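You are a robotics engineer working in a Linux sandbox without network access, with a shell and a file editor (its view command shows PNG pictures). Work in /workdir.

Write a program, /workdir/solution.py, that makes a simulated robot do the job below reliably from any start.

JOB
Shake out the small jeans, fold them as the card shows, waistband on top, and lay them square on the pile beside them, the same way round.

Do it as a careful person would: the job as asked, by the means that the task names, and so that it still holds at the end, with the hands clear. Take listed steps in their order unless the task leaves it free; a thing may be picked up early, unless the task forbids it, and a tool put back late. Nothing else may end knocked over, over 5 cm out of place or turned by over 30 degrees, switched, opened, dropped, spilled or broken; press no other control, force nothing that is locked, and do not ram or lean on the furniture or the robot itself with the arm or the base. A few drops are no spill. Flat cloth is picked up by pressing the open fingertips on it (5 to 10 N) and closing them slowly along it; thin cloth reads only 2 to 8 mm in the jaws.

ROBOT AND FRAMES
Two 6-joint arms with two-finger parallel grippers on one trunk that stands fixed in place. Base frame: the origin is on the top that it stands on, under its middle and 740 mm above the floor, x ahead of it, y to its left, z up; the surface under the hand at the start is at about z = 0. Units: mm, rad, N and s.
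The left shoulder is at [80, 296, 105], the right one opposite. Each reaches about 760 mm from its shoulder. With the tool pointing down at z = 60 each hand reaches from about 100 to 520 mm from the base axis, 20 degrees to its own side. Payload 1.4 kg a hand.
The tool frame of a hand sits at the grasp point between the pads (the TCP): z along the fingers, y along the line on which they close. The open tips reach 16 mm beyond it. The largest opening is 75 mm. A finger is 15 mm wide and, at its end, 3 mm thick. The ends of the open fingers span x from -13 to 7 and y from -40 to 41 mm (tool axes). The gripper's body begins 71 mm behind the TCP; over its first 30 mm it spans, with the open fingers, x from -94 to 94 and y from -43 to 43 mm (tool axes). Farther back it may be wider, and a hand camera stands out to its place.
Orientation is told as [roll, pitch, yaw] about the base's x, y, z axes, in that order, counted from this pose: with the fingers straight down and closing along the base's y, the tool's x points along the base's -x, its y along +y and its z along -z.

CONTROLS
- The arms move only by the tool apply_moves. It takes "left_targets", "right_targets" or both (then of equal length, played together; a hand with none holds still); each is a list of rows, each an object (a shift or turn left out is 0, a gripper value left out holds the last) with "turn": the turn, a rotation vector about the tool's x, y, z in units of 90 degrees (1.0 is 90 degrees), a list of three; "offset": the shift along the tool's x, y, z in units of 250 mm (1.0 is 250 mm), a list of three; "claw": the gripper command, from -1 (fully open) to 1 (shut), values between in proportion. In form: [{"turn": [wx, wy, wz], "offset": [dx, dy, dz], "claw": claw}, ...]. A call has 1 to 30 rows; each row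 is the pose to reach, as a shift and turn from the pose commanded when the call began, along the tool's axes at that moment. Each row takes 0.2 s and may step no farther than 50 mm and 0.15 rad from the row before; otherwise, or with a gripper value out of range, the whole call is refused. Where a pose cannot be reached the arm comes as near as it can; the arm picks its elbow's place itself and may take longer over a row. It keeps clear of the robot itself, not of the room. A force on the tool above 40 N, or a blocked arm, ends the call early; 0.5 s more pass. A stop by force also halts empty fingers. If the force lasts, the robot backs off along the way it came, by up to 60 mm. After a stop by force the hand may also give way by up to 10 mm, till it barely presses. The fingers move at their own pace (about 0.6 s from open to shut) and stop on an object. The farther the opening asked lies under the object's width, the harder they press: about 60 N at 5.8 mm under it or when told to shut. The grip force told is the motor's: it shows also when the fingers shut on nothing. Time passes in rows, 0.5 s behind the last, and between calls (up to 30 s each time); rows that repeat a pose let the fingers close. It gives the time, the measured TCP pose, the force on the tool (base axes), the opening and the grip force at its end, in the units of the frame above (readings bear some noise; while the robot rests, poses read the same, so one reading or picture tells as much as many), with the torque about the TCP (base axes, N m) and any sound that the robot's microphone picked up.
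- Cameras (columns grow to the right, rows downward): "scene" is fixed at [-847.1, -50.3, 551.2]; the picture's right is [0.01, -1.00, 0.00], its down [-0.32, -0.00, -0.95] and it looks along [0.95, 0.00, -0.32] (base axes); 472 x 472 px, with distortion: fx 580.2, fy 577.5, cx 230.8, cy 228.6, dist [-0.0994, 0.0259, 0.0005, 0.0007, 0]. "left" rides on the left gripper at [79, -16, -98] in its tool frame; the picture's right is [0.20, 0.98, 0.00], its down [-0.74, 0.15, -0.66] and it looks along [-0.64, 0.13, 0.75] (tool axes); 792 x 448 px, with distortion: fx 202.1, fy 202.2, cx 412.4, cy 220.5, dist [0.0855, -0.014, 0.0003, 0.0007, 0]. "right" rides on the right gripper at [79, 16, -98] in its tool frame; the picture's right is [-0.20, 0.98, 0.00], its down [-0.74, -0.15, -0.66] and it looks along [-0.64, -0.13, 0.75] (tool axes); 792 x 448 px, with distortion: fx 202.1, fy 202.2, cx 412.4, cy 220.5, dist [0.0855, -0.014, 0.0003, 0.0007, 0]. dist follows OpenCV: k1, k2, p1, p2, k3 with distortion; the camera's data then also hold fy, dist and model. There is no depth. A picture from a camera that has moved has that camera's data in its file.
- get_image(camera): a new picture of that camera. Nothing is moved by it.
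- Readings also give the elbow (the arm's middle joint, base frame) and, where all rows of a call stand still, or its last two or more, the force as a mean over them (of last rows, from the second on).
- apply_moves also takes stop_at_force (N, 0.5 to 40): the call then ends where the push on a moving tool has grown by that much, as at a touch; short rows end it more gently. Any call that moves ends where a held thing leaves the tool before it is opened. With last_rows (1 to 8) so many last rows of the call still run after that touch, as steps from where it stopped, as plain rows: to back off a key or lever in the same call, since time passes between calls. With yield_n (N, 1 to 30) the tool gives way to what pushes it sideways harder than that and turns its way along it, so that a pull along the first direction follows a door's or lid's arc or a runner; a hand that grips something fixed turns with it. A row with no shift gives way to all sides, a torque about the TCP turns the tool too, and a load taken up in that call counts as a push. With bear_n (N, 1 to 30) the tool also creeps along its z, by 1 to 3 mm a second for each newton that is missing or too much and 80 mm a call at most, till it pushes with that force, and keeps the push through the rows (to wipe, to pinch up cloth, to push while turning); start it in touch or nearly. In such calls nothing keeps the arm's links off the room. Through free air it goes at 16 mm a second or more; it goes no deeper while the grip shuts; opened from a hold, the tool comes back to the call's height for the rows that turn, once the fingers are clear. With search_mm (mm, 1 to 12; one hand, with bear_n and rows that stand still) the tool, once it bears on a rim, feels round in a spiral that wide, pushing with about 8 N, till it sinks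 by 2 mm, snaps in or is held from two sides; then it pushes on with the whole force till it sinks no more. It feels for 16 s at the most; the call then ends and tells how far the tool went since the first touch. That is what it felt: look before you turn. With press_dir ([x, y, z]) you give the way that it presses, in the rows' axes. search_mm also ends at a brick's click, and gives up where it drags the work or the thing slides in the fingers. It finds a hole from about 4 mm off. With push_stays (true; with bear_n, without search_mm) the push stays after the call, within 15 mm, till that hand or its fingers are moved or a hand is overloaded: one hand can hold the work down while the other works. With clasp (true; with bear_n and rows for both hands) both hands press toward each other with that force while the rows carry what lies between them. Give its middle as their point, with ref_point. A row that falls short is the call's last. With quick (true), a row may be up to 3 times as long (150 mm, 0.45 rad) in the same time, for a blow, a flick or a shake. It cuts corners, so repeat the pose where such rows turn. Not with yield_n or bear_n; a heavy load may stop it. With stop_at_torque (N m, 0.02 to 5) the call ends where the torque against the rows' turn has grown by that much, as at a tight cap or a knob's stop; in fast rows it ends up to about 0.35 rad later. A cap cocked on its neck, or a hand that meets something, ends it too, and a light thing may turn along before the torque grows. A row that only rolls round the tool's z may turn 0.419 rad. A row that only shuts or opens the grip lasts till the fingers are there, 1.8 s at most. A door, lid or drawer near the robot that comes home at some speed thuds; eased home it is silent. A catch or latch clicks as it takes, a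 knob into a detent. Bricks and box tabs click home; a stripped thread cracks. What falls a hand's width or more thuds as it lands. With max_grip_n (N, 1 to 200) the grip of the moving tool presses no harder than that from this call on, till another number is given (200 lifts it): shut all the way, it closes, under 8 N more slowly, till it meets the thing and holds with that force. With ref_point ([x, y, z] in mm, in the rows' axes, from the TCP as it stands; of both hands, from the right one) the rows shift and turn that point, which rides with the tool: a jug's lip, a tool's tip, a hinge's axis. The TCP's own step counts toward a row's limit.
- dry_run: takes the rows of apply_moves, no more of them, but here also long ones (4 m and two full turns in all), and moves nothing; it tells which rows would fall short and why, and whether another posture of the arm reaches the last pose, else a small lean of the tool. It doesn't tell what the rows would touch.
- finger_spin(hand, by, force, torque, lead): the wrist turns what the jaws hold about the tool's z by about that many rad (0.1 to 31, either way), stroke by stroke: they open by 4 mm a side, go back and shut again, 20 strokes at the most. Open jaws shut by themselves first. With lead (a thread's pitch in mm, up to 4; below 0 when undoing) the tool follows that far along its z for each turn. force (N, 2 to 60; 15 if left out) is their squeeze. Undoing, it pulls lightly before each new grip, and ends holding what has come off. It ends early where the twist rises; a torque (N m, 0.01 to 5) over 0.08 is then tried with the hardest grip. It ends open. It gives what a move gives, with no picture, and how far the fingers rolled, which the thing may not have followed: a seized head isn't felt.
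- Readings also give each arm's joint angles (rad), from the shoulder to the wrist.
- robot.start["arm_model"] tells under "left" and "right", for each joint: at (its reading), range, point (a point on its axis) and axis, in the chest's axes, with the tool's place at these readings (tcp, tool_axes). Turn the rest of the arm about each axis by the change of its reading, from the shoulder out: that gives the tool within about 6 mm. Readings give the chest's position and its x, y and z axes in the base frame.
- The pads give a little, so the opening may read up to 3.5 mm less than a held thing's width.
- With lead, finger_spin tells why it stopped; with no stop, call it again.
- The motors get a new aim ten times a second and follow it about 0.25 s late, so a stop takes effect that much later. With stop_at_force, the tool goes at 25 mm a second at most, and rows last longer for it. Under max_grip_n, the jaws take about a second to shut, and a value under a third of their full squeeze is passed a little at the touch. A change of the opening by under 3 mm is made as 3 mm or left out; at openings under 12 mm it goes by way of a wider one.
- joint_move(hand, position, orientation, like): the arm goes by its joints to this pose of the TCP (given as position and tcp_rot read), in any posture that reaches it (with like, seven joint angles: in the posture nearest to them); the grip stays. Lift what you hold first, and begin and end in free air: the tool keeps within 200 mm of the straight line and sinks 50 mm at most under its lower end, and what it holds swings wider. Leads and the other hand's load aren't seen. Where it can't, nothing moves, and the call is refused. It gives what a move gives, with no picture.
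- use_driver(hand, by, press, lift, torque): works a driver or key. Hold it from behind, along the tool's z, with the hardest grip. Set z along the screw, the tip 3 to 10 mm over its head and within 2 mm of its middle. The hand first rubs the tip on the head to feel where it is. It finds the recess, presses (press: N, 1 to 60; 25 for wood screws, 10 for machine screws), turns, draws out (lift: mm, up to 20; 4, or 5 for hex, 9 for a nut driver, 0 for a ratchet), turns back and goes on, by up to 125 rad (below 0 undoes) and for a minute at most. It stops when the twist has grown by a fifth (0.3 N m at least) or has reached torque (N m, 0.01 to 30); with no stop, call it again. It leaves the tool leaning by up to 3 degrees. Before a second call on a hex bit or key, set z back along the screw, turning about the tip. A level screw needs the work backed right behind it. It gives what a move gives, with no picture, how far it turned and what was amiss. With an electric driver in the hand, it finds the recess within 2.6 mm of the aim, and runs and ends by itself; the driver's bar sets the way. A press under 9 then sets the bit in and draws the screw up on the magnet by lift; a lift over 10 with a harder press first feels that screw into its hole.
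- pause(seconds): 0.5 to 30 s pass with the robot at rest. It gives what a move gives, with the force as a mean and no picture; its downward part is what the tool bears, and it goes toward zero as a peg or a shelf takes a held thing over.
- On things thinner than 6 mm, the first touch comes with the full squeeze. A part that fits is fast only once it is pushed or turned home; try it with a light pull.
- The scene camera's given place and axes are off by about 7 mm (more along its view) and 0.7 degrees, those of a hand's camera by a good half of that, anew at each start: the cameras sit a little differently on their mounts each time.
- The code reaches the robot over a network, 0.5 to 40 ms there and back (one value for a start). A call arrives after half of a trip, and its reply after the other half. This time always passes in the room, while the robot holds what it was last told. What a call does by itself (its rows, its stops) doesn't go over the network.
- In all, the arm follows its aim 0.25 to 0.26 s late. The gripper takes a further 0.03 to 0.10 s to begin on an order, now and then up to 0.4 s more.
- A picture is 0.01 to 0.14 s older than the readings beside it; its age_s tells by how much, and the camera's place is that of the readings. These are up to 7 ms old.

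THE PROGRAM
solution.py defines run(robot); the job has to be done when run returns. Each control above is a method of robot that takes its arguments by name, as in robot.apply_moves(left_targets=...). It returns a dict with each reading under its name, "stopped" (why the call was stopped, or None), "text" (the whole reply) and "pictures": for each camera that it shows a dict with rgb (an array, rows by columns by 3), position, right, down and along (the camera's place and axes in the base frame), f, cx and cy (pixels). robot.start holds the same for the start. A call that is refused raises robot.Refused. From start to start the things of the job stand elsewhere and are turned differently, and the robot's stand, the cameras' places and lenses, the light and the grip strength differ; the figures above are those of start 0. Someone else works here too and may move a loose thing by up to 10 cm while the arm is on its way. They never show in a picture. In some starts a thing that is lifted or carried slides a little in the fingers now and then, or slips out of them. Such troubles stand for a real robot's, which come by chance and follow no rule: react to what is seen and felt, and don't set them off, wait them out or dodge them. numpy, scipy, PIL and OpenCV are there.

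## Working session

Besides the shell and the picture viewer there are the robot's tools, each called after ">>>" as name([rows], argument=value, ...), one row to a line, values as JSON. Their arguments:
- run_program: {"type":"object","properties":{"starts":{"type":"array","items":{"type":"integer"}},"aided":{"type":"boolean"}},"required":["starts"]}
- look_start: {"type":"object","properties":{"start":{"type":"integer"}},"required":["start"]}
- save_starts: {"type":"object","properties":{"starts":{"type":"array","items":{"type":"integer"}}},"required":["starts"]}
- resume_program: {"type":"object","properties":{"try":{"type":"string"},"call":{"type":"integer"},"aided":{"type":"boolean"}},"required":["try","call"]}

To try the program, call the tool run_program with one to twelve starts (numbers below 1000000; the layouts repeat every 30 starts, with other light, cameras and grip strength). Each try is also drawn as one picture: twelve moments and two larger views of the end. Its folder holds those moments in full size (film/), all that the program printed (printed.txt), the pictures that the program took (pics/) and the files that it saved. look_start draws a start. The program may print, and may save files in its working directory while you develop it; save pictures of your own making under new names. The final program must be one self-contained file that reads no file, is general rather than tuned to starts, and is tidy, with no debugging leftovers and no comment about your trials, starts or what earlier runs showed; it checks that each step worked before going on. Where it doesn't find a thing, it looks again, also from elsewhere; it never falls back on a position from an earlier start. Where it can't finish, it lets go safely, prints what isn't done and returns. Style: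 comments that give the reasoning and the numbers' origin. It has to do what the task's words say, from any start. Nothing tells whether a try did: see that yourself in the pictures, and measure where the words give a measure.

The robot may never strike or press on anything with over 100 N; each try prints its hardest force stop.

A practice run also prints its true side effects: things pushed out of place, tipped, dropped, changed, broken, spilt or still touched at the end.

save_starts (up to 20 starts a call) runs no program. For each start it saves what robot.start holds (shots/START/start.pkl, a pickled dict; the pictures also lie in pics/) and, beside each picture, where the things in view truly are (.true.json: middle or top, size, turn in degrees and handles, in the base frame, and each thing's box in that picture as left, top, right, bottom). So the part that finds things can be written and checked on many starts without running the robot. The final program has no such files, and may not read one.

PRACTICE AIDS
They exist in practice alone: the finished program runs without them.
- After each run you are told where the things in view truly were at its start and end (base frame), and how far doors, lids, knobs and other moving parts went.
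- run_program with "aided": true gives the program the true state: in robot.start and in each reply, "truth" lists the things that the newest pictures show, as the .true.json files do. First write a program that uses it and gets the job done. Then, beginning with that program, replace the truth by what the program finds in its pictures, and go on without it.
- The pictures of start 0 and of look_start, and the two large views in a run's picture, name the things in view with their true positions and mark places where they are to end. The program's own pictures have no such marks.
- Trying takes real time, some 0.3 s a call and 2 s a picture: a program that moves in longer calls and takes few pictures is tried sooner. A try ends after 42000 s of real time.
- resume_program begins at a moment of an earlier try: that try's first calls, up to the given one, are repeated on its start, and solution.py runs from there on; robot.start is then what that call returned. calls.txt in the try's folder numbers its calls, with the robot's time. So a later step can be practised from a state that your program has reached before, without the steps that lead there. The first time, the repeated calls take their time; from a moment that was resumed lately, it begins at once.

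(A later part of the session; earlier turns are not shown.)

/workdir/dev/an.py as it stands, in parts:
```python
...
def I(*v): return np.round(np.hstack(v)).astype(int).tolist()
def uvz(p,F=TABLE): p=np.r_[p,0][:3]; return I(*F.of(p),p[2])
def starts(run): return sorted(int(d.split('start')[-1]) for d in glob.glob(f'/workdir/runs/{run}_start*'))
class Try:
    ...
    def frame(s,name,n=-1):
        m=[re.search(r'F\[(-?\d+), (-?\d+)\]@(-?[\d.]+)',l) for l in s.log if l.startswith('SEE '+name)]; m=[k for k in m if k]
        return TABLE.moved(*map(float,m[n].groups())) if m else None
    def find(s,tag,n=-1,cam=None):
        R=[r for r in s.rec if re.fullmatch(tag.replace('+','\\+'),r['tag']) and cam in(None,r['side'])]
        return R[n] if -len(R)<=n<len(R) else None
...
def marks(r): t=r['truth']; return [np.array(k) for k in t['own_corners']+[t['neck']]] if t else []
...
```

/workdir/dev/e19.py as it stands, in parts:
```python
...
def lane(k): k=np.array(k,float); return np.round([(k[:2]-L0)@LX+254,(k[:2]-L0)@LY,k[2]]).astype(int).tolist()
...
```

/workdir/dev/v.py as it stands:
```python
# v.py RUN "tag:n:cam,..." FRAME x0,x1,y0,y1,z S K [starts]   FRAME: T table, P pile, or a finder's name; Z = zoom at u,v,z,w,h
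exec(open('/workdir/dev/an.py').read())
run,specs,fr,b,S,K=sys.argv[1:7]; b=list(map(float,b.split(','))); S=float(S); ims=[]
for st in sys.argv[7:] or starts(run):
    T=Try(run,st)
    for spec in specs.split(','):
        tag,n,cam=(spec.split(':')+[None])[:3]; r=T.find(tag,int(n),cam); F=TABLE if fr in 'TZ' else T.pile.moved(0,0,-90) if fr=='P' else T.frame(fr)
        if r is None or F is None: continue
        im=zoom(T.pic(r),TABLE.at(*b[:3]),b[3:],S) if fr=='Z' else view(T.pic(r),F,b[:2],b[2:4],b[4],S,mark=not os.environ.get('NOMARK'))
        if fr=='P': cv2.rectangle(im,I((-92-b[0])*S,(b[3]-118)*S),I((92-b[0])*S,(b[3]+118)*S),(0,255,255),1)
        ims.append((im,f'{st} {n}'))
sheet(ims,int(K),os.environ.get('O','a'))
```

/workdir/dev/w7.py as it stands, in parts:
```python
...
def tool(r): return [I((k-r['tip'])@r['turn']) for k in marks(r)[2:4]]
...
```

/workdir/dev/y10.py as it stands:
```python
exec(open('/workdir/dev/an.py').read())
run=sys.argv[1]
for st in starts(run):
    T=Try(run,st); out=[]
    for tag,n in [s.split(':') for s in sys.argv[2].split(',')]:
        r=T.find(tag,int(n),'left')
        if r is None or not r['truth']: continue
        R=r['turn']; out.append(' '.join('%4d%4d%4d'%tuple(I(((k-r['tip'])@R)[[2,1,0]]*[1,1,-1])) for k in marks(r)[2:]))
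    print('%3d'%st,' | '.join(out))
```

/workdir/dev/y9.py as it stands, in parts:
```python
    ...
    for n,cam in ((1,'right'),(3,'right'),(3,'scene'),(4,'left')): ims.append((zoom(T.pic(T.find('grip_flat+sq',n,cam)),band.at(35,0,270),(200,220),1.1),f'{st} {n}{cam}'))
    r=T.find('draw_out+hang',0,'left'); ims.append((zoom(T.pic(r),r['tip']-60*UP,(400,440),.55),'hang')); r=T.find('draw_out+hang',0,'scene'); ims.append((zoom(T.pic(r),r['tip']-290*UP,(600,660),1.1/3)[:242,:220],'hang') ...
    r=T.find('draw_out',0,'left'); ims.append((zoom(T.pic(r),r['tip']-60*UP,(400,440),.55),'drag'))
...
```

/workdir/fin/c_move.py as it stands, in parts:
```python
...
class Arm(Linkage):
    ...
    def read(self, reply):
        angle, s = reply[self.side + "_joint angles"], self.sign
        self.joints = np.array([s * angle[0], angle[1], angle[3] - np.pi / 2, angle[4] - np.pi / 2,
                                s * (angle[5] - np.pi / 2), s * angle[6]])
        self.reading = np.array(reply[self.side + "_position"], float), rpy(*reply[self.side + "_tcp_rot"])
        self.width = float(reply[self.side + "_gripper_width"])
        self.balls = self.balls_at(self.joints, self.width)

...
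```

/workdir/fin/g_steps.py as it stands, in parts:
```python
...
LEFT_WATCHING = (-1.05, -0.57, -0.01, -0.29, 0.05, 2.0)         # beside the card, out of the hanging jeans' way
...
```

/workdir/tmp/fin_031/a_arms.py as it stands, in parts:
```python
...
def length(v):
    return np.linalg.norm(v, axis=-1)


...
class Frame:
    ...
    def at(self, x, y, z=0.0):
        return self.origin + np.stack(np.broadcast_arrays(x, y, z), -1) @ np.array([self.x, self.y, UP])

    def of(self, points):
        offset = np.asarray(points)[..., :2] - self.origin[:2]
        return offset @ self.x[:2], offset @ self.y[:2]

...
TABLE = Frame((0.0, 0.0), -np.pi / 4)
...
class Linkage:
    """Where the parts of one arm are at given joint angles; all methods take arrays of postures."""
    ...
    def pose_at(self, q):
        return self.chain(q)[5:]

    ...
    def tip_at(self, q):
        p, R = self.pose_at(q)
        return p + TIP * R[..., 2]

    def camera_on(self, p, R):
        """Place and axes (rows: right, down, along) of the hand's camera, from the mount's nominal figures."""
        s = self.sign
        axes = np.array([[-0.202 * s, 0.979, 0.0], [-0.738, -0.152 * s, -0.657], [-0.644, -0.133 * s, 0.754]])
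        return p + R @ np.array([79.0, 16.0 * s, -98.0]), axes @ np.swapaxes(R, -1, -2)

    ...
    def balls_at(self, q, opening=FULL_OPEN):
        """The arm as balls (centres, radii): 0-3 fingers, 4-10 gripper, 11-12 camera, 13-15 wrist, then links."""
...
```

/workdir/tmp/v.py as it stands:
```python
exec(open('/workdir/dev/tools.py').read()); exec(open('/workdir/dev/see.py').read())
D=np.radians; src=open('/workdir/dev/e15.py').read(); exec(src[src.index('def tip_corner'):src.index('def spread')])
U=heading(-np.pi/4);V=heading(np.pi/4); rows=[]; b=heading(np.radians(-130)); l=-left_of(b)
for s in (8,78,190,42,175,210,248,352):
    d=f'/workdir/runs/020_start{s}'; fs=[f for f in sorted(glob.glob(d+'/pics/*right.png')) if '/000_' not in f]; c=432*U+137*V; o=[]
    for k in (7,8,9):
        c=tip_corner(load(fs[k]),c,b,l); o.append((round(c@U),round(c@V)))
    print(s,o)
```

View /workdir/tmp/a.png

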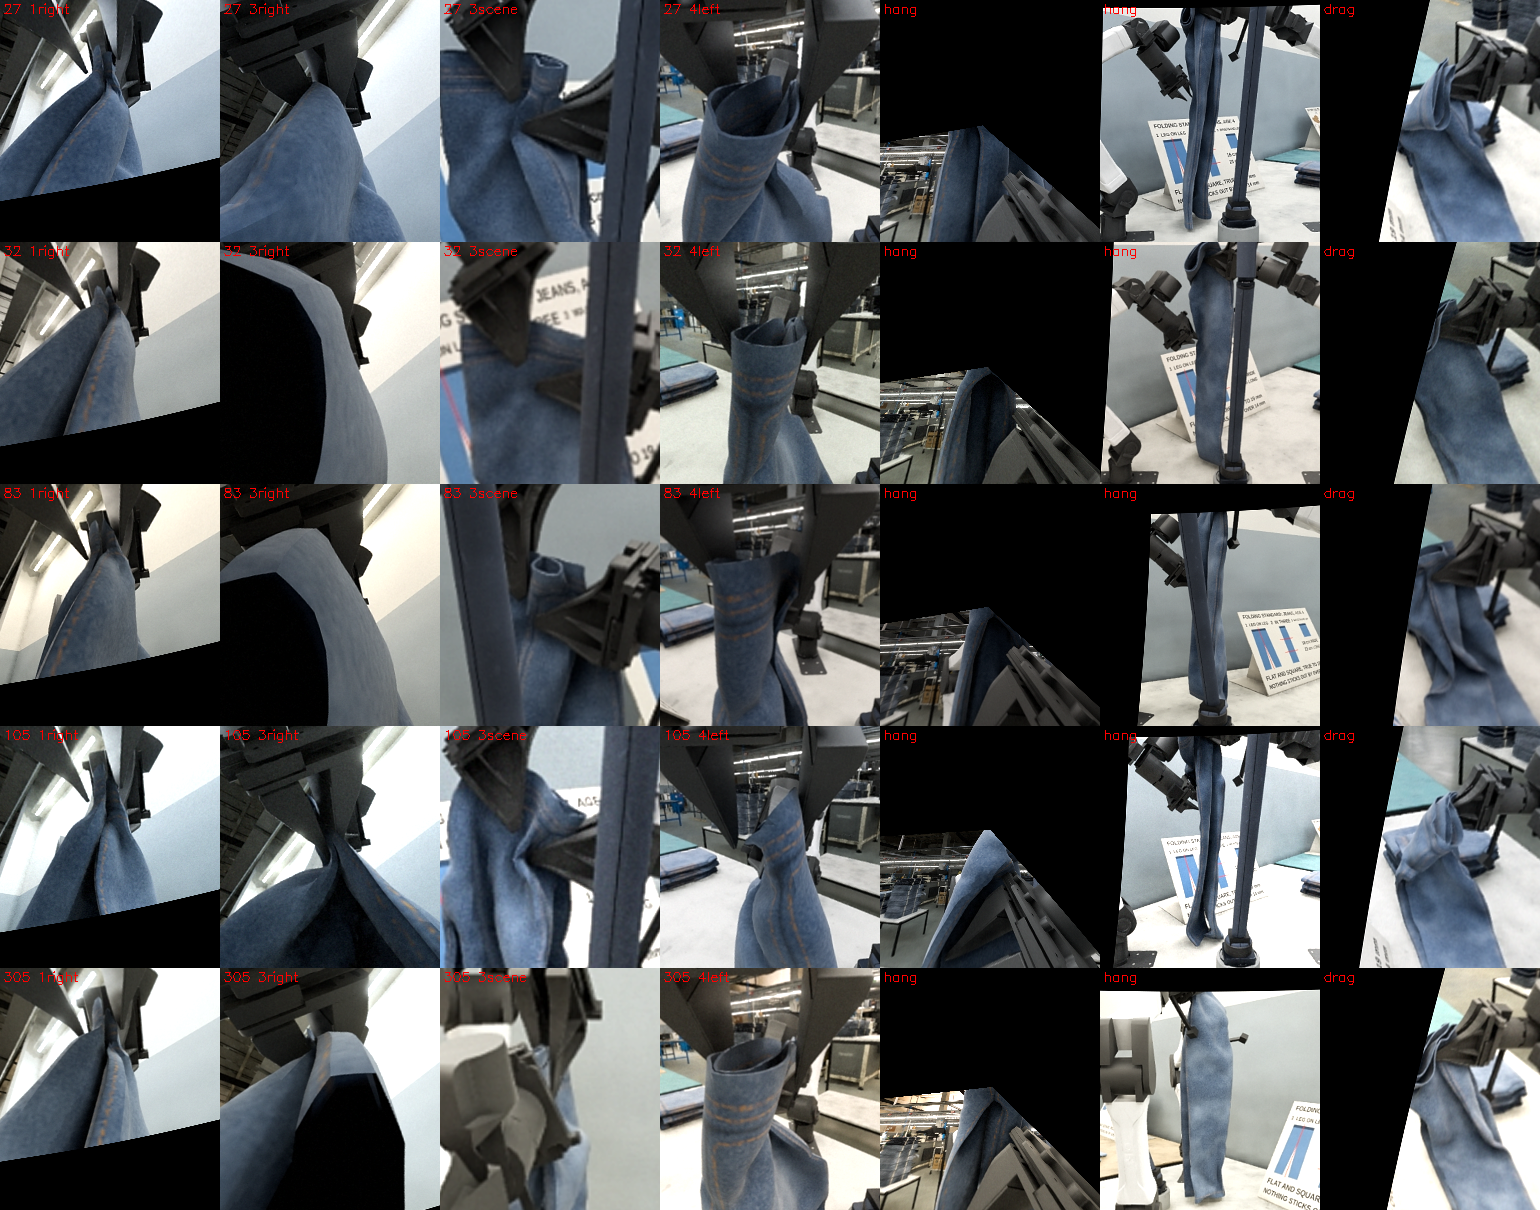

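```bash
cd /workdir; cat > dev/y11.py <<'E'
exec(open('/workdir/dev/an.py').read())
run=sys.argv[1]
f=lambda v:''.join('%4d'%k for k in v)
print('st n | hang: tipz, hemA, hemB (lane, rel. tip; z abs) | neck(tool) | drag: hemA rel tip, B-A, neck(tool) | width')
for st in starts(run):
    T=Try(run,st); lane=T.frame('lane_in'); W=[l.split()[-1].strip(')') for l in T.log if l.startswith('SEE find_legs')]
    for n in range(8):
        h,d=T.find('draw_out+hang',n,'left'),T.find('draw_out',n,'left')
        if d is None or not d['truth'] or not h['truth']: continue
        rel=lambda r,k:I(np.array(lane.of(k))-lane.of(r['tip']),k[2]); tool=lambda r:I(((marks(r)[4]-r['tip'])@r['turn'])[[2,1]])
        m=marks(d)
        print('%3d'%st,n,'|',I(h['tip'][2])[0],f(rel(h,marks(h)[0])),' ',f(rel(h,marks(h)[1])),'|',f(tool(h)),'|',f(rel(d,m[0])[:2]),' ',f(I(np.array(lane.of(m[1]))-lane.of(m[0]))),' ',f(tool(d)),'|',W[n] if n<len(W) else '')
E
python3 dev/y11.py 034; python3 dev/y10.py 034 "fold_waist_back+f:0,fold_waist_back+f:1"; sed -n 1,200p fin/e_find.py
```

```text
st n | hang: tipz, hemA, hemB (lane, rel. tip; z abs) | neck(tool) | drag: hemA rel tip, B-A, neck(tool) | width
 27 0 | 584  -88 -31   7     -4  -7   6 |    6  95 | -445 -49     39  36     14  76 | 135
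 27 1 | 596  -58 -75  20      5 -29  16 |   13  90 | -444 -63     30  49     12  77 | 144
 32 0 | 581    5 -75   2     19 -39   2 |   17  82 | -440 -87     21  37     45  63 | 132
 32 1 | 593   26 -90  13     32 -57  14 |   17  78 | -422 -96     11  35     43  64 | 132
 83 0 | 590   32  12  11     -8 -66  10 |   44 -28 | -419  31      3-116     38 -43 | 165
 83 1 | 594   -9 -42  15     22 -45  11 |   50 -33 | -435 -26      8 -11     37 -43 | 126
105 0 | 573  -48 -17   2     18 -22   2 |    5  92 | -439 -28     36   0      3  73 | 118
105 1 | 592  -45 -33   6      3 -30  15 |   11  87 | -444 -23     33   4      1  74 | 115
134 0 | 589  -78 -70  17      4 -72   8 |   19  78 | -444 -84     35  19     47  53 | 124
134 1 | 599  -34-115  30     26 -79  18 |   29  73 | -435 -96     27  33     45  55 | 131
153 0 | 590    4  36  28     -3 -47  10 |   52  46 | -396  14     49  -9     59  30 | 137
153 1 | 594    7  34  32     40 -54  14 |   56  44 | -393  18     47 -12     58  32 | inf
153 2 | 592    7  38  32     36 -49  12 |   55  47 | -398  17     62 -19     59  32 | inf
153 3 | 593    4  38  33     36 -43  13 |   57  44 | -401  18     60 -16     60  32 | inf
153 4 | 592    6  43  33     41 -44  13 |   57  45 | -398  20     60 -18     57  36 | inf
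200 0 | 592   22 -64   3     30 -24   4 |   44  65 | -442 -96     97 112     58  40 | 145
200 1 | 596   47 -85  11     53 -22  10 |   48  62 | -432 -96     81 117     53  46 | 151
200 2 | 596   50 -77  14     56 -12  10 |   47  62 | -418 -92     70 110     55  45 | 152
261 0 | 557  -50 -82   5     33 -92   2 |   62  43 | -406 -23     64 -52     64  24 | 147
261 1 | 596  -68 -66  18     10 -69  20 |   57  50 | -438 -27     31 -33     65  24 | 125
282 0 | 584  -69 -66  10     26 -15   4 |   46  58 | -441 -66     34  68     59  36 | 153
282 1 | 592   -9 -98  16     35 -18  13 |   52  54 | -439 -79     30  81     58  37 | 157
282 2 | 595  -28 -99  20     21 -23  15 |   50  56 | -442 -79     29  76     57  40 | 154
305 0 | 585  -54 -58   8      1 -64   7 |   22  79 | -431 -68     21   8     46  56 | 117
305 1 | 595  -17 -88  22     43 -64  20 |   28  77 | -433 -76     25  21     43  58 | 127
352 0 | 585  -69 -46   2     22 -52   2 |   47  63 | -452 -71     49  15     58  29 | 116
352 1 | 595  -34 -79  10     47 -57  14 |   32  67 | -447 -84     29  34     55  39 | 134
 27  -17   3  65  -19  31  52   39  74  11 |  -15   1  65  -25  34  42   11  24   3
 32  -25  -8  62  -24   8  65   41  67  23 |  -26  -7  62  -25  11  61   30  19  22
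 83  -31   0  66   10  26  45   65   8  10 |  -30   0  67   13  20  45   61 -24   5
105  -32   5  52  -19  18  47   32  69  21 |  -31   5  52  -19  18  46   17  22  12
134  -30   3  68   -6  22  56   43  57  17 |  -28   3  68  -13  29  46   26  15   8
153 
200  -20  -3  54  -16   7  55   49  48  13 |  -20  -2  54  -17   8  54   46  10  13
210 
261  -30   2  65   -8  23  53   54  40  10 |  -29   2  64   -8  24  50   57   3   3
282  -29   2  58  -11  26  44   47  51  19 |  -29   3  57   -7  24  45   42   6  10
305  -28   1  67  -20  22  54   44  57  10 |  -28   3  67  -25  29  47   27  13  -1
352  -26  -4  61   -3  17  50   47  54   5 |  -25  -4  60   -7  23  44   35  12   1
# ------------------------------------------------------------------ finding things
def agreement(pics, points, contrast):
    """How well pictures from different places agree on the marks at a grid of points; only a true surface scores."""
    marks = []
    for pic in pics:
        rgb, seen = sampled(pic, points)
        light = np.log(rgb[..., 0] + 10)
        spots = cv2.GaussianBlur(light, (0, 0), 0.8) - cv2.GaussianBlur(light, (0, 0), 2.0)
        marks.append(np.tanh(spots / contrast) * ndimage.binary_erosion(seen, iterations=4, border_value=1))
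    return np.sum(marks, 0) ** 2 - np.square(marks).sum(0)


def find_card(pics):
    """The card: the leaning plane on which the pictures agree about its print."""
    def columns(foot, cell):
        x, s = np.meshgrid(np.arange(-400, 400, cell), np.arange(0, CARD_TOP / np.cos(CARD_LEAN), cell))
        return x[0], agreement(pics, foot.at(x, s * np.sin(CARD_LEAN), s * np.cos(CARD_LEAN)), 0.15).sum(0)

    foot = TABLE.moved(380, 240)        # the middle of the back of the table
    for cell, step, n in ((8.0, 16.0, 6), (4.0, 5.0, 2)):
        feet = [foot.moved(0, i * step, j * step / 4.4) for i in range(-n, n + 1) for j in range(-n, n + 1)]
        foot = max(feet, key=lambda f: columns(f, cell)[1].sum())
    x, score = columns(foot, cell)
    first, last = (x[np.argmax(np.cumsum(score) > share * score.sum())] for share in (0.06, 0.94))
    if 280 < last - first < 460:        # the print fills most of its width, but is not quite centred
        return Card(foot.moved((first + last) / 2 + 15, 0), CARD_HALF + 20)


def patches(room, denim):
    """The points of each piece of denim that lies in front of the card, whose print is blue too."""
    denim = denim & (room.card.foot.of(Chart.POINTS)[1] < 20) & (length(Chart.POINTS) > MAST_FOOT)
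    labels, n = ndimage.label(ndimage.binary_fill_holes(ndimage.binary_opening(denim, iterations=2)))
    pieces = [Chart.POINTS[labels == k + 1] for k in range(n)]
    return [piece for piece in pieces if area(piece) > 12000]       # a third of a folded pair


def area(points):
    return len(points) * Chart.CELL ** 2


def patch_near(room, chart, place):
    """The piece of denim that lies nearest to a place; no points if there is none."""
    return min(patches(room, chart.denim), key=lambda piece: length(piece - place).min(), default=np.zeros((0, 3)))


def box(points):
    """The smallest rectangle round some points: axes at its middle with x along it, its length and its width."""
    middle, size, angle = cv2.minAreaRect(points[:, :2].astype(np.float32))
    return Frame(middle, np.radians(angle + 90 * (size[1] > size[0]))), max(size), min(size)


def squareness(points):
    return area(points) / np.prod(box(points)[1:])


def cloth_in(room, pics):
    """The pieces of denim on which most of the pictures agree, the squarest first."""
    charts = [Chart(pic, 15.0) for pic in pics]
    agreed = 2 * np.sum([chart.denim for chart in charts], 0) > np.sum([chart.seen for chart in charts], 0)
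    return sorted(patches(room, agreed & (TABLE.of(Chart.POINTS)[0] > 25)), key=squareness, reverse=True)


def find_pile(room, pic, near, top):
    """The pile that stands near a place, if its top lies at this height."""
    chart = Chart(pic, top)
    points = patch_near(room, chart, near)
    if room.pile and area(points) > 1.2 * room.pile.length * room.pile.width:       # the jeans lie close behind its edge
        points = points[room.pile_gap(points) < 5]
    if not len(points):
        return None
    middle, long, wide = box(points)
    if abs(long - FOLDED_LENGTH) > 45 or abs(wide - FOLDED_WIDTH) > 50:
        return None
    # The least blue spots are the yellow stitches and the label, and they crowd at the waistband.
    x, y = middle.of(Chart.POINTS)
    inner = (abs(x) < long / 2 - 14) & (abs(y) < wide / 2 - 45)
    stitches = x[inner & (chart.blue < np.percentile(chart.blue[inner], 4))]
    return Pile(middle.moved(0, 0, 180 * (np.median(stitches) < 0)), long, wide, top)


def pile_top(pics, near):
    """The height at which the pictures agree on the stitches of the top pair."""
    x, y = np.meshgrid(np.arange(-150, 150, 2.5), np.arange(-150, 150, 2.5))
    return max(np.arange(30, 130, 3.0), key=lambda z: agreement(pics, Frame(near, 0).at(x, y, z), 0.05).sum())


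def heap_axes(points):
    """Axes at the middle of the heap, with x pointing away from the leg that trails out of it."""
    middle = points.mean(0)
    far = length(points - middle)
    leg = points[(far > far.max() - 110) & (length(points - points[far.argmax()]) < 180)]
    return Frame(middle, bearing(middle - leg.mean(0)))


def outermost(points, direction, depth):
    far = points @ direction
    return points[far > far.max() - depth].mean(0)


def find_corner(points, guess, span, depth, doubt):
    """A corner of cloth within doubt of a guess, as axes: x along its straight edge, y into the cloth.

    The edge is fitted over a span of x; the corner is where a strip of this depth along the edge ends.
    """
    marks = np.arange(*span, 5.0)
    for _ in range(2):
        x, y = guess.of(points)
        rim = np.array([y[(abs(y) < doubt) & (abs(x - m) < 2.5)].min(initial=doubt) for m in marks]) - Chart.CELL / 2
        a, b = least_squares(lambda k: k[0] + k[1] * marks - rim, [np.median(rim), 0], loss="cauchy", f_scale=2.0).x
        straight = np.mean((abs(a + b * marks - rim) < 4) & (abs(rim) < doubt - 4))
        guess = guess.moved(0, a, np.degrees(np.arctan(b)))
        x, y = guess.of(points)
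        strip = x[(y > 4) & (y < depth) & (abs(x) < doubt)]
        if len(strip) < 10:
            return None
        end = np.percentile(strip, 2)
        guess = guess.moved(end, 0)
    if straight > 0.6 and abs(end) < doubt / 2:
        return guess


def opening_angle(points, corner):
    """The angle of a corner in degrees, from how much of a ring round it is cloth."""
    far = length(points - corner)
    return 360 * area(points[(far > 20) & (far < 55)]) / (np.pi * (55 ** 2 - 20 ** 2))


def find_band(chart, points, towards_fold):
    """Axes where the edge of the band, laid back on the legs, crosses their middle line; x points at the fold."""
    middle, long, _ = box(points)
    middle = middle.moved(0, 0, 180 * (middle.x @ towards_fold < 0))
    near = length(Chart.POINTS - middle.origin) < 110
    cells, blue = Chart.POINTS[near], chart.blue[near]

    def blueness(line):
        x, y = line.of(cells)
        return blue[(abs(x) < 7) & (abs(y - 10) < 28)].mean()

    # Its two rows of yellow stitches, 20 mm inside the edge, make the least blue stripe across the cloth.
    lines = [middle.moved(x, 0, turn) for x in range(-50, 70, 2) for turn in range(-15, 16, 5)]
    scores = [blueness(line) for line in lines]
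    if long < 2 * FOLDED_LENGTH and min(scores) < np.median(scores) - 0.05:
        return Frame(lines[np.argmin(scores)].origin, middle.angle).moved(-20, 0)


def changed(before, after, place):
    """The share of the table round a place that one chart shows bare and the other well inside the cloth."""
    both = before.seen & after.seen & (length(Chart.POINTS - place) < 150)
    wide, now = (ndimage.binary_dilation(chart.denim | ~chart.seen, iterations=6) for chart in (before, after))
    return (both & ((after.denim & ~wide) | (before.denim & ~now))).sum() / (both.sum() + 1)
```

```bash
cd /workdir; grep -B14 -A6 'left the tool' runs/034_start210/log.txt | cut -c1-230 | head -50; tail -8 runs/034_start210/calls.txt; sed -n 1,167p fin/b_plan.py
```

```text
PIC 49 grip_flat+sq right tip [95, 152, 263] w 7.6 [[23, 111, 1], [56, 71, 1], [115, 115, 304], [78, 126, 301], [64, 218, 300]] top 311.0
PIC 50 grip_flat+sq scene tip [95, 152, 263] w 7.6 [[23, 111, 1], [56, 71, 1], [115, 115, 304], [78, 126, 301], [64, 218, 300]] top 311.0
  plan grip_flat gap [16] tip [0, 0] turn ['1/1/2', '6/21/21']
  move grip_flat l 4 t 135.6 cpu 0.3 wall 1730 tip [40, 221, 374] err [0, -1, -1] F [0, 1, 0] w 45.1 
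  move grip_flat l 12 t 138.6 cpu 0.0 wall 1787 tip [81, 216, 359] err [-1, 0, 0] F [0, 0, 0] w 14.1 
SEE lane_in F[504, 146]@-0
  plan draw_out gap [77] tip [0, 0] turn ['3/1/3', '4/0/4']
  move draw_out r 8 t 141.1 cpu 0.4 wall 1847 tip [55, 185, 509] err [6, 32, -96] F [4, -6, -15] w 6.9 
PIC 51 draw_out+f left tip [55, 185, 509] w 6.9 [[23, 111, 1], [58, 69, 2], [45, 163, 549], [12, 187, 510], [84, 216, 451]] top 551.0
  move draw_out.shake r 10 t 143.6 cpu 0.0 wall 1895 tip [51, 186, 513] err [2, 33, -92] F [5, -4, -12] w 6.7 
PIC 52 draw_out+hang left tip [51, 186, 513] w 6.7 [[23, 111, 2], [55, 66, 2], [41, 164, 552], [9, 189, 513], [82, 215, 454]] top 554.0
PIC 53 draw_out+hang scene tip [51, 186, 513] w 6.7 [[23, 111, 2], [55, 66, 2], [41, 164, 552], [9, 189, 513], [82, 215, 454]] top 554.0
  plan draw_out gap [18] tip [0, 0, 0, 0, 0, 0, 0] turn ['2/2/2', '3/2/3', '1/1/1', '2/0/2', '2/2/2', '4/2/4', '9/8/10']
  move draw_out r 3 t 145.4 cpu 0.7 wall 1930 tip [56, 175, 557] err [-9, 67, -124] F [7, -5, -16] w 6.9 
  move draw_out r 19 t 147.6 cpu 0.0 wall 1971 tip [246, 129, 516] err [-272, -22, 291] F [1, 0, -2] w 6.7 stopped in row 7 (left hand): the held thing left the tool; the commanded pose is now the measured one
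Traceback (most recent call last):
  File "solution.py", line 1327, in run
    _run(Spy(robot))
    ~~~~^^^^^^^^^^^^
  File "solution.py", line 1262, in run
    legs, trim = draw_out(right, lane_in(room))
--
    ~~~~~~~~~~^^^^^^^^^^^^^^^^^^^^^^^^^^^^^
  File "solution.py", line 1303, in g
    r=f(*a,**k); v=after(r,*a,**k); return r if v is None else v[0]
  File "solution.py", line 439, in follow
    self.play(self.paced([q + np.linspace(trim[0] + np.zeros(6), trim[1], len(q) + 1)[1:]], mm))
    ~~~~~~~~~^^^^^^^^^^^^^^^^^^^^^^^^^^^^^^^^^^^^^^^^^^^^^^^^^^^^^^^^^^^^^^^^^^^^^^^^^^^^^^^^^^^
  File "solution.py", line 420, in play
    self.send(rows[:n], quick)
    ~~~~~~~~~^^^^^^^^^^^^^^^^^
  File "solution.py", line 1309, in send
    try: _send(a,rows,quick)
         ~~~~~^^^^^^^^^^^^^^
  File "solution.py", line 434, in send
    raise Trouble("the %s arm was stopped (%s)" % (self.side, fault))
<run_path>.Trouble: the right arm was stopped (stopped in row 7 (left hand): the held thing left the tool; the commanded pose is now the measured one)

108 138.6 s apply_moves
109 141.1 s apply_moves
110 141.1 s get_image
111 143.6 s apply_moves
112 143.6 s get_image
113 143.6 s get_image
114 145.4 s apply_moves
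115 147.6 s apply_moves
# ------------------------------------------------------------------ keeping clear
# The robot's own mast and bases, the wall and the card's shape, as the pictures show them.
MAST_FOOT, MAST_AXIS = 52.0, np.array([-0.34, 0.0, 0.94])       # radius of its foot; it leans back
BASE_BOX = np.array([45.0, 110.0, 85.0])                        # half extents of the space round an arm's base
LINK_MARGIN = np.r_[np.zeros(16), np.full(10, 35.0)]            # the robot keeps links this much farther apart
WALL = 480.0
CARD_HALF, CARD_DEPTH, CARD_TOP, CARD_LEAN = 210.0, 195.0, 265.0, np.radians(32)
FOLDED_LENGTH, FOLDED_WIDTH = 230.0, 160.0                      # as printed on the card

Card = namedtuple("Card", "foot half")                          # foot: x along its lower edge, from the middle
Pile = namedtuple("Pile", "middle length width top")            # middle: x towards the waistbands


class Room:
    """What the arms must keep off."""

    def __init__(self):
        # Until the card is found, all the back of the table counts as taken.
        self.card, self.pile = Card(TABLE.moved(380, 160), 340.0), None

    def card_gap(self, p):
        (x, y), z = self.card.foot.of(p), p[..., 2]
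        face = np.max([z * np.sin(CARD_LEAN) - y * np.cos(CARD_LEAN), y - CARD_DEPTH, z - CARD_TOP], 0)
        return np.hypot(np.maximum(face, 0), np.maximum(abs(x) - self.card.half, 0))

    def pile_gap(self, p):
        x, y = self.pile.middle.of(p)
        outside = np.stack([abs(x) - self.pile.length / 2, abs(y) - self.pile.width / 2, p[..., 2] - self.pile.top], -1)
        return length(np.maximum(outside, 0))

    def clearance(self, arm, q, opening, floor=None):
        """Least gap round an arm. Without a floor to stay above, the fingers may meet the table and the pile."""
        balls, radii = arm.balls_at(q, opening)

        def apart(part, centres, sizes):
            far = length(balls[..., part, None, :] - centres[..., None, :, :])
            return (far - sizes).min(-1) - radii[part]

        first = 4 if floor is None else 0
        free, outer, hand = slice(first, 16), slice(first, 20), slice(0, 13)
        on_mast = 40 * UP + np.maximum(balls @ MAST_AXIS - 40, 0)[..., None] * MAST_AXIS
        outward = turn_about(2, q[..., 0])[..., 0]
        others, sizes = arm.other.balls
        gaps = [balls[..., free, 2] - radii[free] - (floor or 0.0),
                self.card_gap(balls) - radii - 12,                                  # its place is known to about 10 mm
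                WALL - TABLE.of(balls)[1] - radii,
                # The robot judges by its readings, which may be 15 mm off the true place.
                length(balls - on_mast) - np.where(balls[..., 2] < 90 + radii, MAST_FOOT, 28) - radii - 18,
                length(np.maximum(abs(balls[..., hand, :] - arm.base) - BASE_BOX, 0)) - radii[hand],
                apart(hand, balls[..., 20:, :], radii[20:]),                        # hand and upper arm
                apart(slice(11, 12), balls[..., 16:19, :], radii[16:19]),           # camera and forearm
                apart(outer, others, sizes + LINK_MARGIN) - LINK_MARGIN[outer] - 8,
                # With the wrist near the axis of the arm's base, a small step of the tool would swing the whole arm.
                ((balls[..., 13, :] - arm.base) * outward).sum(-1, keepdims=True) - 75]
        if self.pile is not None:
            gaps.append(self.pile_gap(balls[..., free, :]) - radii[free] - 5)
        return np.concatenate(gaps, -1).min(-1)


# ------------------------------------------------------------------ planning
WRIST_GRID = np.stack(np.meshgrid(np.arange(-2.6, 0.9, 0.22), np.linspace(-1.25, 1.25, 11),
                                  np.linspace(-1.95, 1.95, 17), indexing="ij"), -1)

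# A point of a path. The wrist often can't give the turn that is wanted, so weights say how much each of the
# tool's three axes matters there, and slack how far the fingertips may stray.
Knot = namedtuple("Knot", "tip turn weights slack")


def steer(arm, knots, start=None):
    """Joint angles that take the fingertips through knots that lie close together.

    Dynamic programming over a grid of wrist angles finds the best way roughly; least squares then make it
    smooth and exact. Without a start, the arm may begin in any posture.
    """
    n = len(knots)
    tips, turns, slack = (np.array([getattr(k, part) for k in knots], float) for part in ("tip", "turn", "slack"))
    weights = np.array([np.broadcast_to(k.weights, 3) for k in knots], float)

    def misfit(q, i, most=np.inf):
        p, R = arm.pose_at(q)
        gap = arm.room.clearance(arm, q, 12.0)
        askew = (R - turns[i]) * np.sqrt(np.minimum(weights[i], most))[..., None, :]
        crowded = np.stack([np.maximum(25 - gap, 0) / 30, np.maximum(7 - gap, 0) / 1.5], -1)    # 25 is good, 7 a must
        return np.concatenate([(p + TIP * R[..., 2] - tips[i]) / slack[i][..., None],
                               askew.reshape(q.shape[:-1] + (9,)), crowded], -1)

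    total, back = 0.0 if start is None else 4 * ((WRIST_GRID - wrist_angles(start)) ** 2).sum(-1), []
    for i in range(n):
        back.append([])
        for axis in range(3 if i else 0):
            moves = np.stack([ndimage.shift(total, np.eye(3)[axis] * d, order=0, cval=1e9) + 0.2 * d * d
                              for d in range(-2, 3)])
            back[i].append(moves.argmin(0) - 2)
            total = moves.min(0)
        q = arm.reach(tips[i], WRIST_GRID)
        beyond = np.maximum(np.maximum(Q_LOW - q, q - Q_HIGH), 0).sum(-1)
        near, cost = beyond < 0.4, 400 + 400 * beyond
        cost[near] = np.minimum((misfit(q[near], i, 12.0)[:, 3:] ** 2).sum(-1), 300) + 100 * beyond[near]
        total = total + cost
    cell, wrist = list(np.unravel_index(total.argmin(), total.shape)), []
    for steps in back[::-1]:
        wrist.insert(0, WRIST_GRID[tuple(cell)])
        for axis in reversed(range(len(steps))):
            cell[axis] -= steps[axis][tuple(cell)]
    rough = np.clip(arm.reach(tips, np.array(wrist)), Q_LOW + 1e-3, Q_HIGH - 1e-3)

    every = np.arange(n)
    links = 1.5 * np.kron(np.eye(n) - np.eye(n, k=-1), np.eye(6))[6 * (start is None):]
    anchor = np.zeros(len(links))
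    if start is not None:
        anchor[:6] = 1.5 * start

    def jacobian(x):
        r = misfit(x.reshape(n, 6) + 1e-4 * np.eye(7, 6)[:, None], every)
        return np.vstack([block_diag(*np.moveaxis((r[:6] - r[6]) / 1e-4, 0, -1)), links])

    fit = least_squares(lambda x: np.r_[misfit(x.reshape(n, 6), every).ravel(), links @ x - anchor], rough.ravel(),
                        jacobian, bounds=(np.tile(Q_LOW, n), np.tile(Q_HIGH, n)), max_nfev=25, ftol=3e-3)
    return fit.x.reshape(n, 6)


def filled(knots):
    """For each knot, the points that lead up to it from the one before, 45 mm or 0.4 rad apart."""
    legs = [knots[:1]]
    for a, b in zip(knots, knots[1:]):
        turn = rotvec(a.turn.T @ b.turn)
        n = max(1, round(max(length(b.tip - a.tip) / 45, length(turn) / 0.4)))
        legs.append([Knot(a.tip + (b.tip - a.tip) * k, a.turn @ rotmat(turn * k),
                          np.power(a.weights, 1 - k) * np.power(b.weights, k), a.slack + (b.slack - a.slack) * k)
                     for k in np.arange(1, n + 1) / n])
    return legs


def plan(arm, knots, start=None):
    """A way through knots: for each of them a leg, the postures that lead up to it."""
    legs = filled(knots)
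    q = steer(arm, sum(legs, []), start)
    if arm.room.clearance(arm, q, 12.0).min() < -3:
        raise Trouble("there is no room for the arm")
    return np.split(q, np.cumsum([len(leg) for leg in legs])[:-1])


def free_way(arm, start, goal, floor):
    """Postures through which an arm gets from one posture to another in free air."""
    def gap(q):
        return arm.room.clearance(arm, q, FULL_OPEN, floor)

    def free(a, b):
        # 14 mm all round; where an end of the way has less, the arm must draw away from there.
        k = np.linspace(0, 1, 20)[:, None]
        q = a[..., None, :] * (1 - k) + b[..., None, :] * k
        need = np.min([gap(end) - 0.5 + 25 * abs(q - end).max(-1) for end in (start, goal)], 0)
        return (gap(q) > np.minimum(need, 14.0)).all(-1)

    if free(start, goal):
        return [goal]
    rng = np.random.default_rng(0)
    for spread in (0.25, 0.4, 0.6, 0.6, 0.9, 0.9):
        via = np.clip(start + (goal - start) * rng.random((200, 1)) + rng.normal(0, spread, (200, 6)), Q_LOW, Q_HIGH)
        via = via[free(start, via)]
        via = via[free(via, goal)]
        if len(via):
            far = abs(via - start).max(1) + abs(via - goal).max(1) + 0.2 * abs(via - (start + goal) / 2).sum(1)
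            return [via[far.argmin()], goal]
    raise Trouble("the %s arm has no free way" % arm.side)
```

```bash
cd /workdir
sed -n 60,188p fin/a_arms.py; grep -n "def viewpoint" -A48 fin/d_cam.py
```

```text
    return float(np.arctan2(v[1], v[0]))


class Frame:
    """Level axes with their origin on the table: x along a bearing, y to its left. Its methods take degrees."""

    def __init__(self, origin, angle):
        self.origin, self.angle = np.array([origin[0], origin[1], 0.0]), angle
        self.x, self.y, _ = turn_about(2, angle).T

    def at(self, x, y, z=0.0):
        return self.origin + np.stack(np.broadcast_arrays(x, y, z), -1) @ np.array([self.x, self.y, UP])

    def of(self, points):
        offset = np.asarray(points)[..., :2] - self.origin[:2]
        return offset @ self.x[:2], offset @ self.y[:2]

    def moved(self, x, y, turn=0.0):
        return Frame(self.at(x, y), self.angle + np.radians(turn))

    def area(self, xs, ys, z):
        """Nine points that span a level rectangle."""
        return self.at(*np.meshgrid(np.linspace(*xs, 3), np.linspace(*ys, 3)), z).reshape(-1, 3)

    def closing(self, along, tilt=0.0):
        """The tool's turn when it closes along this bearing, the fingers tilted from straight down towards it."""
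        return rpy(np.radians(tilt), 0.0, self.angle + np.radians(along - 90))

    def pointing(self, towards, rise, roll=0.0):
        """The tool's turn when it points along this bearing and rises from level; unrolled, its camera is below."""
        return rpy(0.0, -np.radians(90 + rise), self.angle + np.radians(towards)) @ turn_about(2, np.radians(roll))


# The robot is bolted on askew: the table runs 45 degrees to its right, and y points at the wall behind it.
TABLE = Frame((0.0, 0.0), -np.pi / 4)

# ------------------------------------------------------------------ the arms' geometry
# Lengths are read off robot.start["arm_model"]. Joint angles are counted here from the posture "upper arm
# upright, tool straight down", with the same signs for both arms: turn, shoulder, elbow, pitch, side, roll.
SHOULDER_OUT, SHOULDER_UP, UPPER_ARM, WRIST_DROP = 20.0, 105.0, 264.0, 74.0
FOREARM = np.array([245.0, 0.0, 60.0])
WRIST_TO_TCP = np.array([44.0, 0.0, 166.3])
TIP, FULL_OPEN = 16.0, 75.0         # the fingertips lie TIP beyond the TCP
# The joints' ranges, less 0.06 rad, and less what would stretch the elbow or bring two wrist axes into line.
Q_LOW = np.array([-2.5, -1.47, -1.0, -3.04, -1.3, -2.0])
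Q_HIGH = np.array([2.5, 2.0, 1.42, -0.09, 1.3, 2.0])


def wrist_angles(q):
    """The hand's pitch and its two other wrist angles."""
    return np.stack([q[..., 1] + q[..., 2] + q[..., 3], q[..., 4], q[..., 5]], -1)


class Linkage:
    """Where the parts of one arm are at given joint angles; all methods take arrays of postures."""

    def __init__(self, side):
        self.side, self.sign = side, 1.0 if side == "right" else -1.0
        self.base = np.array([60.0, -300.0 * self.sign, 0.0])
        # What the motors' readings miss, found by calibrate(): an angle for each joint, a shift of the
        # whole arm, and how the camera sits off its told place (three shifts, three turns).
        self.bias, self.shift, self.mount = np.zeros(6), np.zeros(3), np.zeros(6)

    def chain(self, q):
        """Shoulder, elbow, knuckle and wrist points, the wrist link's axes, and the tool's pose."""
        q = np.asarray(q, float) + self.bias
        Ra = turn_about(2, q[..., 0])
        shoulder = self.base + self.shift + Ra @ np.array([SHOULDER_OUT, 0, SHOULDER_UP])
        elbow = shoulder + Ra @ turn_about(1, q[..., 1]) @ (UPPER_ARM * UP)
        knuckle = elbow + Ra @ turn_about(1, q[..., 1] + q[..., 2]) @ FOREARM
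        Rw = Ra @ turn_about(1, q[..., 1] + q[..., 2] + q[..., 3])
        wrist = knuckle - Rw @ (WRIST_DROP * UP)
        R = Rw @ turn_about(0, -q[..., 4]) @ turn_about(2, -q[..., 5]) @ TOOL_DOWN
        return shoulder, elbow, knuckle, wrist, Rw, wrist + R @ WRIST_TO_TCP, R

    def pose_at(self, q):
        return self.chain(q)[5:]

    def reading_at(self, q):
        """The tool's pose as the robot itself reckons it."""
        p, R = self.pose_at(q - self.bias)
        return p - self.shift, R

    def tip_at(self, q):
        p, R = self.pose_at(q)
        return p + TIP * R[..., 2]

    def camera_on(self, p, R):
        """Place and axes (rows: right, down, along) of the hand's camera, from the mount's nominal figures."""
        s = self.sign
        axes = np.array([[-0.202 * s, 0.979, 0.0], [-0.738, -0.152 * s, -0.657], [-0.644, -0.133 * s, 0.754]])
        return p + R @ np.array([79.0, 16.0 * s, -98.0]), axes @ np.swapaxes(R, -1, -2)

    def reach(self, tip, wrist):
        """Joint angles that put the fingertips at a place, given the wrist angles."""
        wrist = wrist + wrist_angles(self.bias)
        Rw = turn_about(1, wrist[..., 0])
        R = Rw @ turn_about(0, -wrist[..., 1]) @ turn_about(2, -wrist[..., 2]) @ TOOL_DOWN
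        hand = R @ (WRIST_TO_TCP + TIP * UP) - Rw @ (WRIST_DROP * UP)
        t = tip - self.base - self.shift
        ahead = np.sqrt(np.maximum(t[..., 0] ** 2 + t[..., 1] ** 2 - hand[..., 1] ** 2, 1.0))
        turn = np.arctan2(t[..., 1], t[..., 0]) - np.arctan2(hand[..., 1], ahead)
        r, z = ahead - hand[..., 0] - SHOULDER_OUT, t[..., 2] - hand[..., 2] - SHOULDER_UP
        a, b, d = UPPER_ARM, length(FOREARM), np.hypot(r, z)
        shoulder = np.arctan2(r, z) - np.arccos(np.clip((a * a + d * d - b * b) / (2 * a * d), -1, 1))
        elbow = np.arctan2(FOREARM[2], FOREARM[0]) + np.arcsin(np.clip((a * a + b * b - d * d) / (2 * a * b), -1, 1))
        pitch = wrist[..., 0] - shoulder - elbow
        return np.stack([turn, shoulder, elbow, pitch, wrist[..., 1], wrist[..., 2]], -1) - self.bias

    def shifted(self, q, by):
        return np.clip(self.reach(self.tip_at(q) + by, wrist_angles(q)), Q_LOW, Q_HIGH)

    def balls_at(self, q, opening=FULL_OPEN):
        """The arm as balls (centres, radii): 0-3 fingers, 4-10 gripper, 11-12 camera, 13-15 wrist, then links."""
        shoulder, elbow, knuckle, wrist, Rw, p, R = self.chain(q)
        h, s = opening / 2, self.sign
        hand = np.array([[-3, h + 2, 10, 6], [-3, -h - 2, 10, 6], [-10, h + 7, -25, 15], [-10, -h - 7, -25, 15],
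                         [-18, h + 11, -62, 20], [-18, -h - 11, -62, 20], [-68, h + 11, -66, 17],
                         [-68, -h - 11, -66, 17], [-44, 30, -88, 34], [-44, -30, -88, 34], [-44, 0, -130, 33],
                         [88, 16 * s, -104, 22], [30, 10 * s, -115, 14]])
        heel = elbow + turn_about(2, q[..., 0]) @ turn_about(1, q[..., 1] + q[..., 2]) @ (FOREARM * UP)
        links = [wrist, wrist + Rw @ np.array([52.0, 0, 0]), knuckle]
        links += [knuckle + (heel - knuckle) * k for k in (0.25, 0.5, 0.75, 1.0)]
        links += [elbow + (shoulder - elbow) * k for k in (0.0, 0.25, 0.5, 0.75, 1.0)]
        links.append(np.broadcast_to(self.base + 40 * UP, shoulder.shape))
        centres = np.concatenate([p[..., None, :] + hand[:, :3] @ np.swapaxes(R, -1, -2), np.stack(links, -2)], -2)
        return centres, np.r_[hand[:, 3], 36, 40, 42, 32, 32, 34, 42, 48, 38, 33, 33, 44, 40]


58:def viewpoint(arm, points, avoid=()):
59-    """A posture from which the hand's camera sees all these points, from as near and as steeply as it can."""
60-    lens = arm.robot.start["pictures"][arm.side]
61-    free = ndimage.distance_transform_edt(unhidden(arm.side, lens["rgb"].shape))
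62-
63-    def merit(q):
64-        place, axes = arm.camera_on(*arm.pose_at(q))
65-        sight = points - place[:, None]
66-        far, uv = length(sight), pixels(lens, sight @ np.swapaxes(axes, 1, 2))
67-        margin = ndimage.map_coordinates(free, [uv[..., 1], uv[..., 0]], order=0)
68-        balls, radii = arm.balls_at(q)
69-        balls = balls[:, None, 16:] - place[:, None, None]
70-        along = np.clip((balls * sight[:, :, None]).sum(-1) / far[..., None] ** 2, 0, 1)
71-        hidden = (length(balls - along[..., None] * sight[:, :, None]) < radii[16:]).any(-1)
72-        sharp = (sight[..., 2] / far) ** 2 * 400 / np.maximum(far, 220)
73-        value = (np.clip(margin / 20, 0, 1) * ~hidden * (3 + sharp)).mean(-1) - 0.1 * abs(q - arm.aim).max(-1)
74-        for taken in avoid:
75-            value -= np.maximum(1 - length(place - taken) / 120, 0)
76-        return np.where(arm.room.clearance(arm, q, PEEK, 110.0) > 22, value, -9)
77-
78-    rng = np.random.default_rng(0)
79-    q = rng.uniform([-1.0, -1.2, -1.0, -1.6, -1.2, -1.95], [1.0, 0.8, 1.0, -0.12, 1.2, 1.95], (2500, 6))
80-    q[:, 0] += bearing(points.mean(0) - arm.base)
81-    for spread in (0.3, 0.2, 0.1):
82-        best = q[np.argsort(-merit(q))[:12]]
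83-        q = np.vstack([best, np.repeat(best, 50, 0) + rng.normal(0, spread, (600, 6))])
84-        q = np.clip(q, Q_LOW + 0.03, Q_HIGH - 0.03)
85-    return q[merit(q).argmax()]
86-
87-
88-def look_for(arm, points, find, name):
89-    """What find makes of a picture of these points. While it gives None, the hand looks again from elsewhere."""
90-    places = []
91-    for _ in range(3):
92-        arm.go(viewpoint(arm, points, places))
93-        pic = arm.picture()
94-        found = find(pic)
95-        if found is not None:
96-            return found
97-        places.append(pic["position"])
98-        points = points + 0.3 * (points - points.mean(0))
99-    raise Trouble("%s was not found" % name)
100-
101-
102-# ------------------------------------------------------------------ calibration
103-# The hand lies degrees from where it is read, which is centimetres in a picture from 40 cm. The table's mottling
104-# must look the same from every posture; that gives the joints' hidden angles, and so the true camera and fingertips.
105-def corrected(arm, pic, bias, shift, mount):
106-    """A picture as told by the robot, with its camera where a further bias and shift and this mount put it."""
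```

```bash
cd /workdir; cat > tmp/t.py <<'E'
exec(open('/workdir/dev/an.py').read())
L=Linkage('left')
for q in [LEFT_WATCHING,(-0.7,-0.95,0.1,-0.15,0.05,2.0),(-0.6,-0.9,0.25,-0.25,0.3,2.0),(-0.5,-0.8,0.15,-0.25,0.4,2.0),(-0.5,-0.8,0.15,-0.25,-0.4,2.0),(-0.4,-0.7,0.1,-0.29,-0.6,1.8),(-0.4,-0.7,0.1,-0.29,0.6,1.8)]:
    q=np.array(q); b,r=L.balls_at(q,14.); p,ax=L.camera_on(*L.pose_at(q))
    d=[(length((b-TABLE.at(*c))[:,:2])-r).min() for c in((50,190),(16,150),(140,150))]
    print(q,uvz(L.tip_at(q)),'cam',uvz(p),'along',I(100*np.array([*TABLE.of(ax[2]),ax[2][2]])),'right',I(100*np.array([*TABLE.of(ax[0]),ax[0][2]])),I(d),I((TABLE.of(b)[1]+r).max()))
E
python3 tmp/t.py; python3 dev/v.py 034 "draw_out:0:left,draw_out:1:left" T 20,520,0,300,6 0.75 4 153 200 261 282 83 134
```

```text
[-1.1 -0.6 -0.  -0.3  0.1  2. ] [88, 217, 359] cam [40, 317, 444] along [26, -77, -58] right [54, -38, 75] [8, 9, 75] [347]
[-0.7 -0.9  0.1 -0.1  0.1  2. ] [-24, 298, 358] cam [-113, 375, 433] along [58, -63, -51] right [53, -18, 83] [120, 119, 211] [405]
[-0.6 -0.9  0.2 -0.2  0.3  2. ] [17, 274, 318] cam [-58, 370, 386] along [47, -76, -45] right [58, -11, 80] [80, 83, 166] [402]
[-0.5 -0.8  0.1 -0.2  0.4  2. ] [34, 279, 339] cam [-44, 378, 400] along [50, -78, -39] right [57, -5, 82] [77, 76, 158] [409]
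[-0.5 -0.8  0.1 -0.2 -0.4  2. ] [-29, 408, 359] cam [-128, 408, 457] along [71, -10, -70] right [70, -1, 71] [124, 128, 217] [434]
[-0.4 -0.7  0.1 -0.3 -0.6  1.8] [-55, 450, 376] cam [-155, 412, 466] along [75, 18, -64] right [60, 22, 77] [119, 128, 215] [451]
[-0.4 -0.7  0.1 -0.3  0.6  1.8] [57, 274, 346] cam [-25, 381, 378] along [54, -83, -17] right [58, 21, 79] [60, 70, 142] [414]
```

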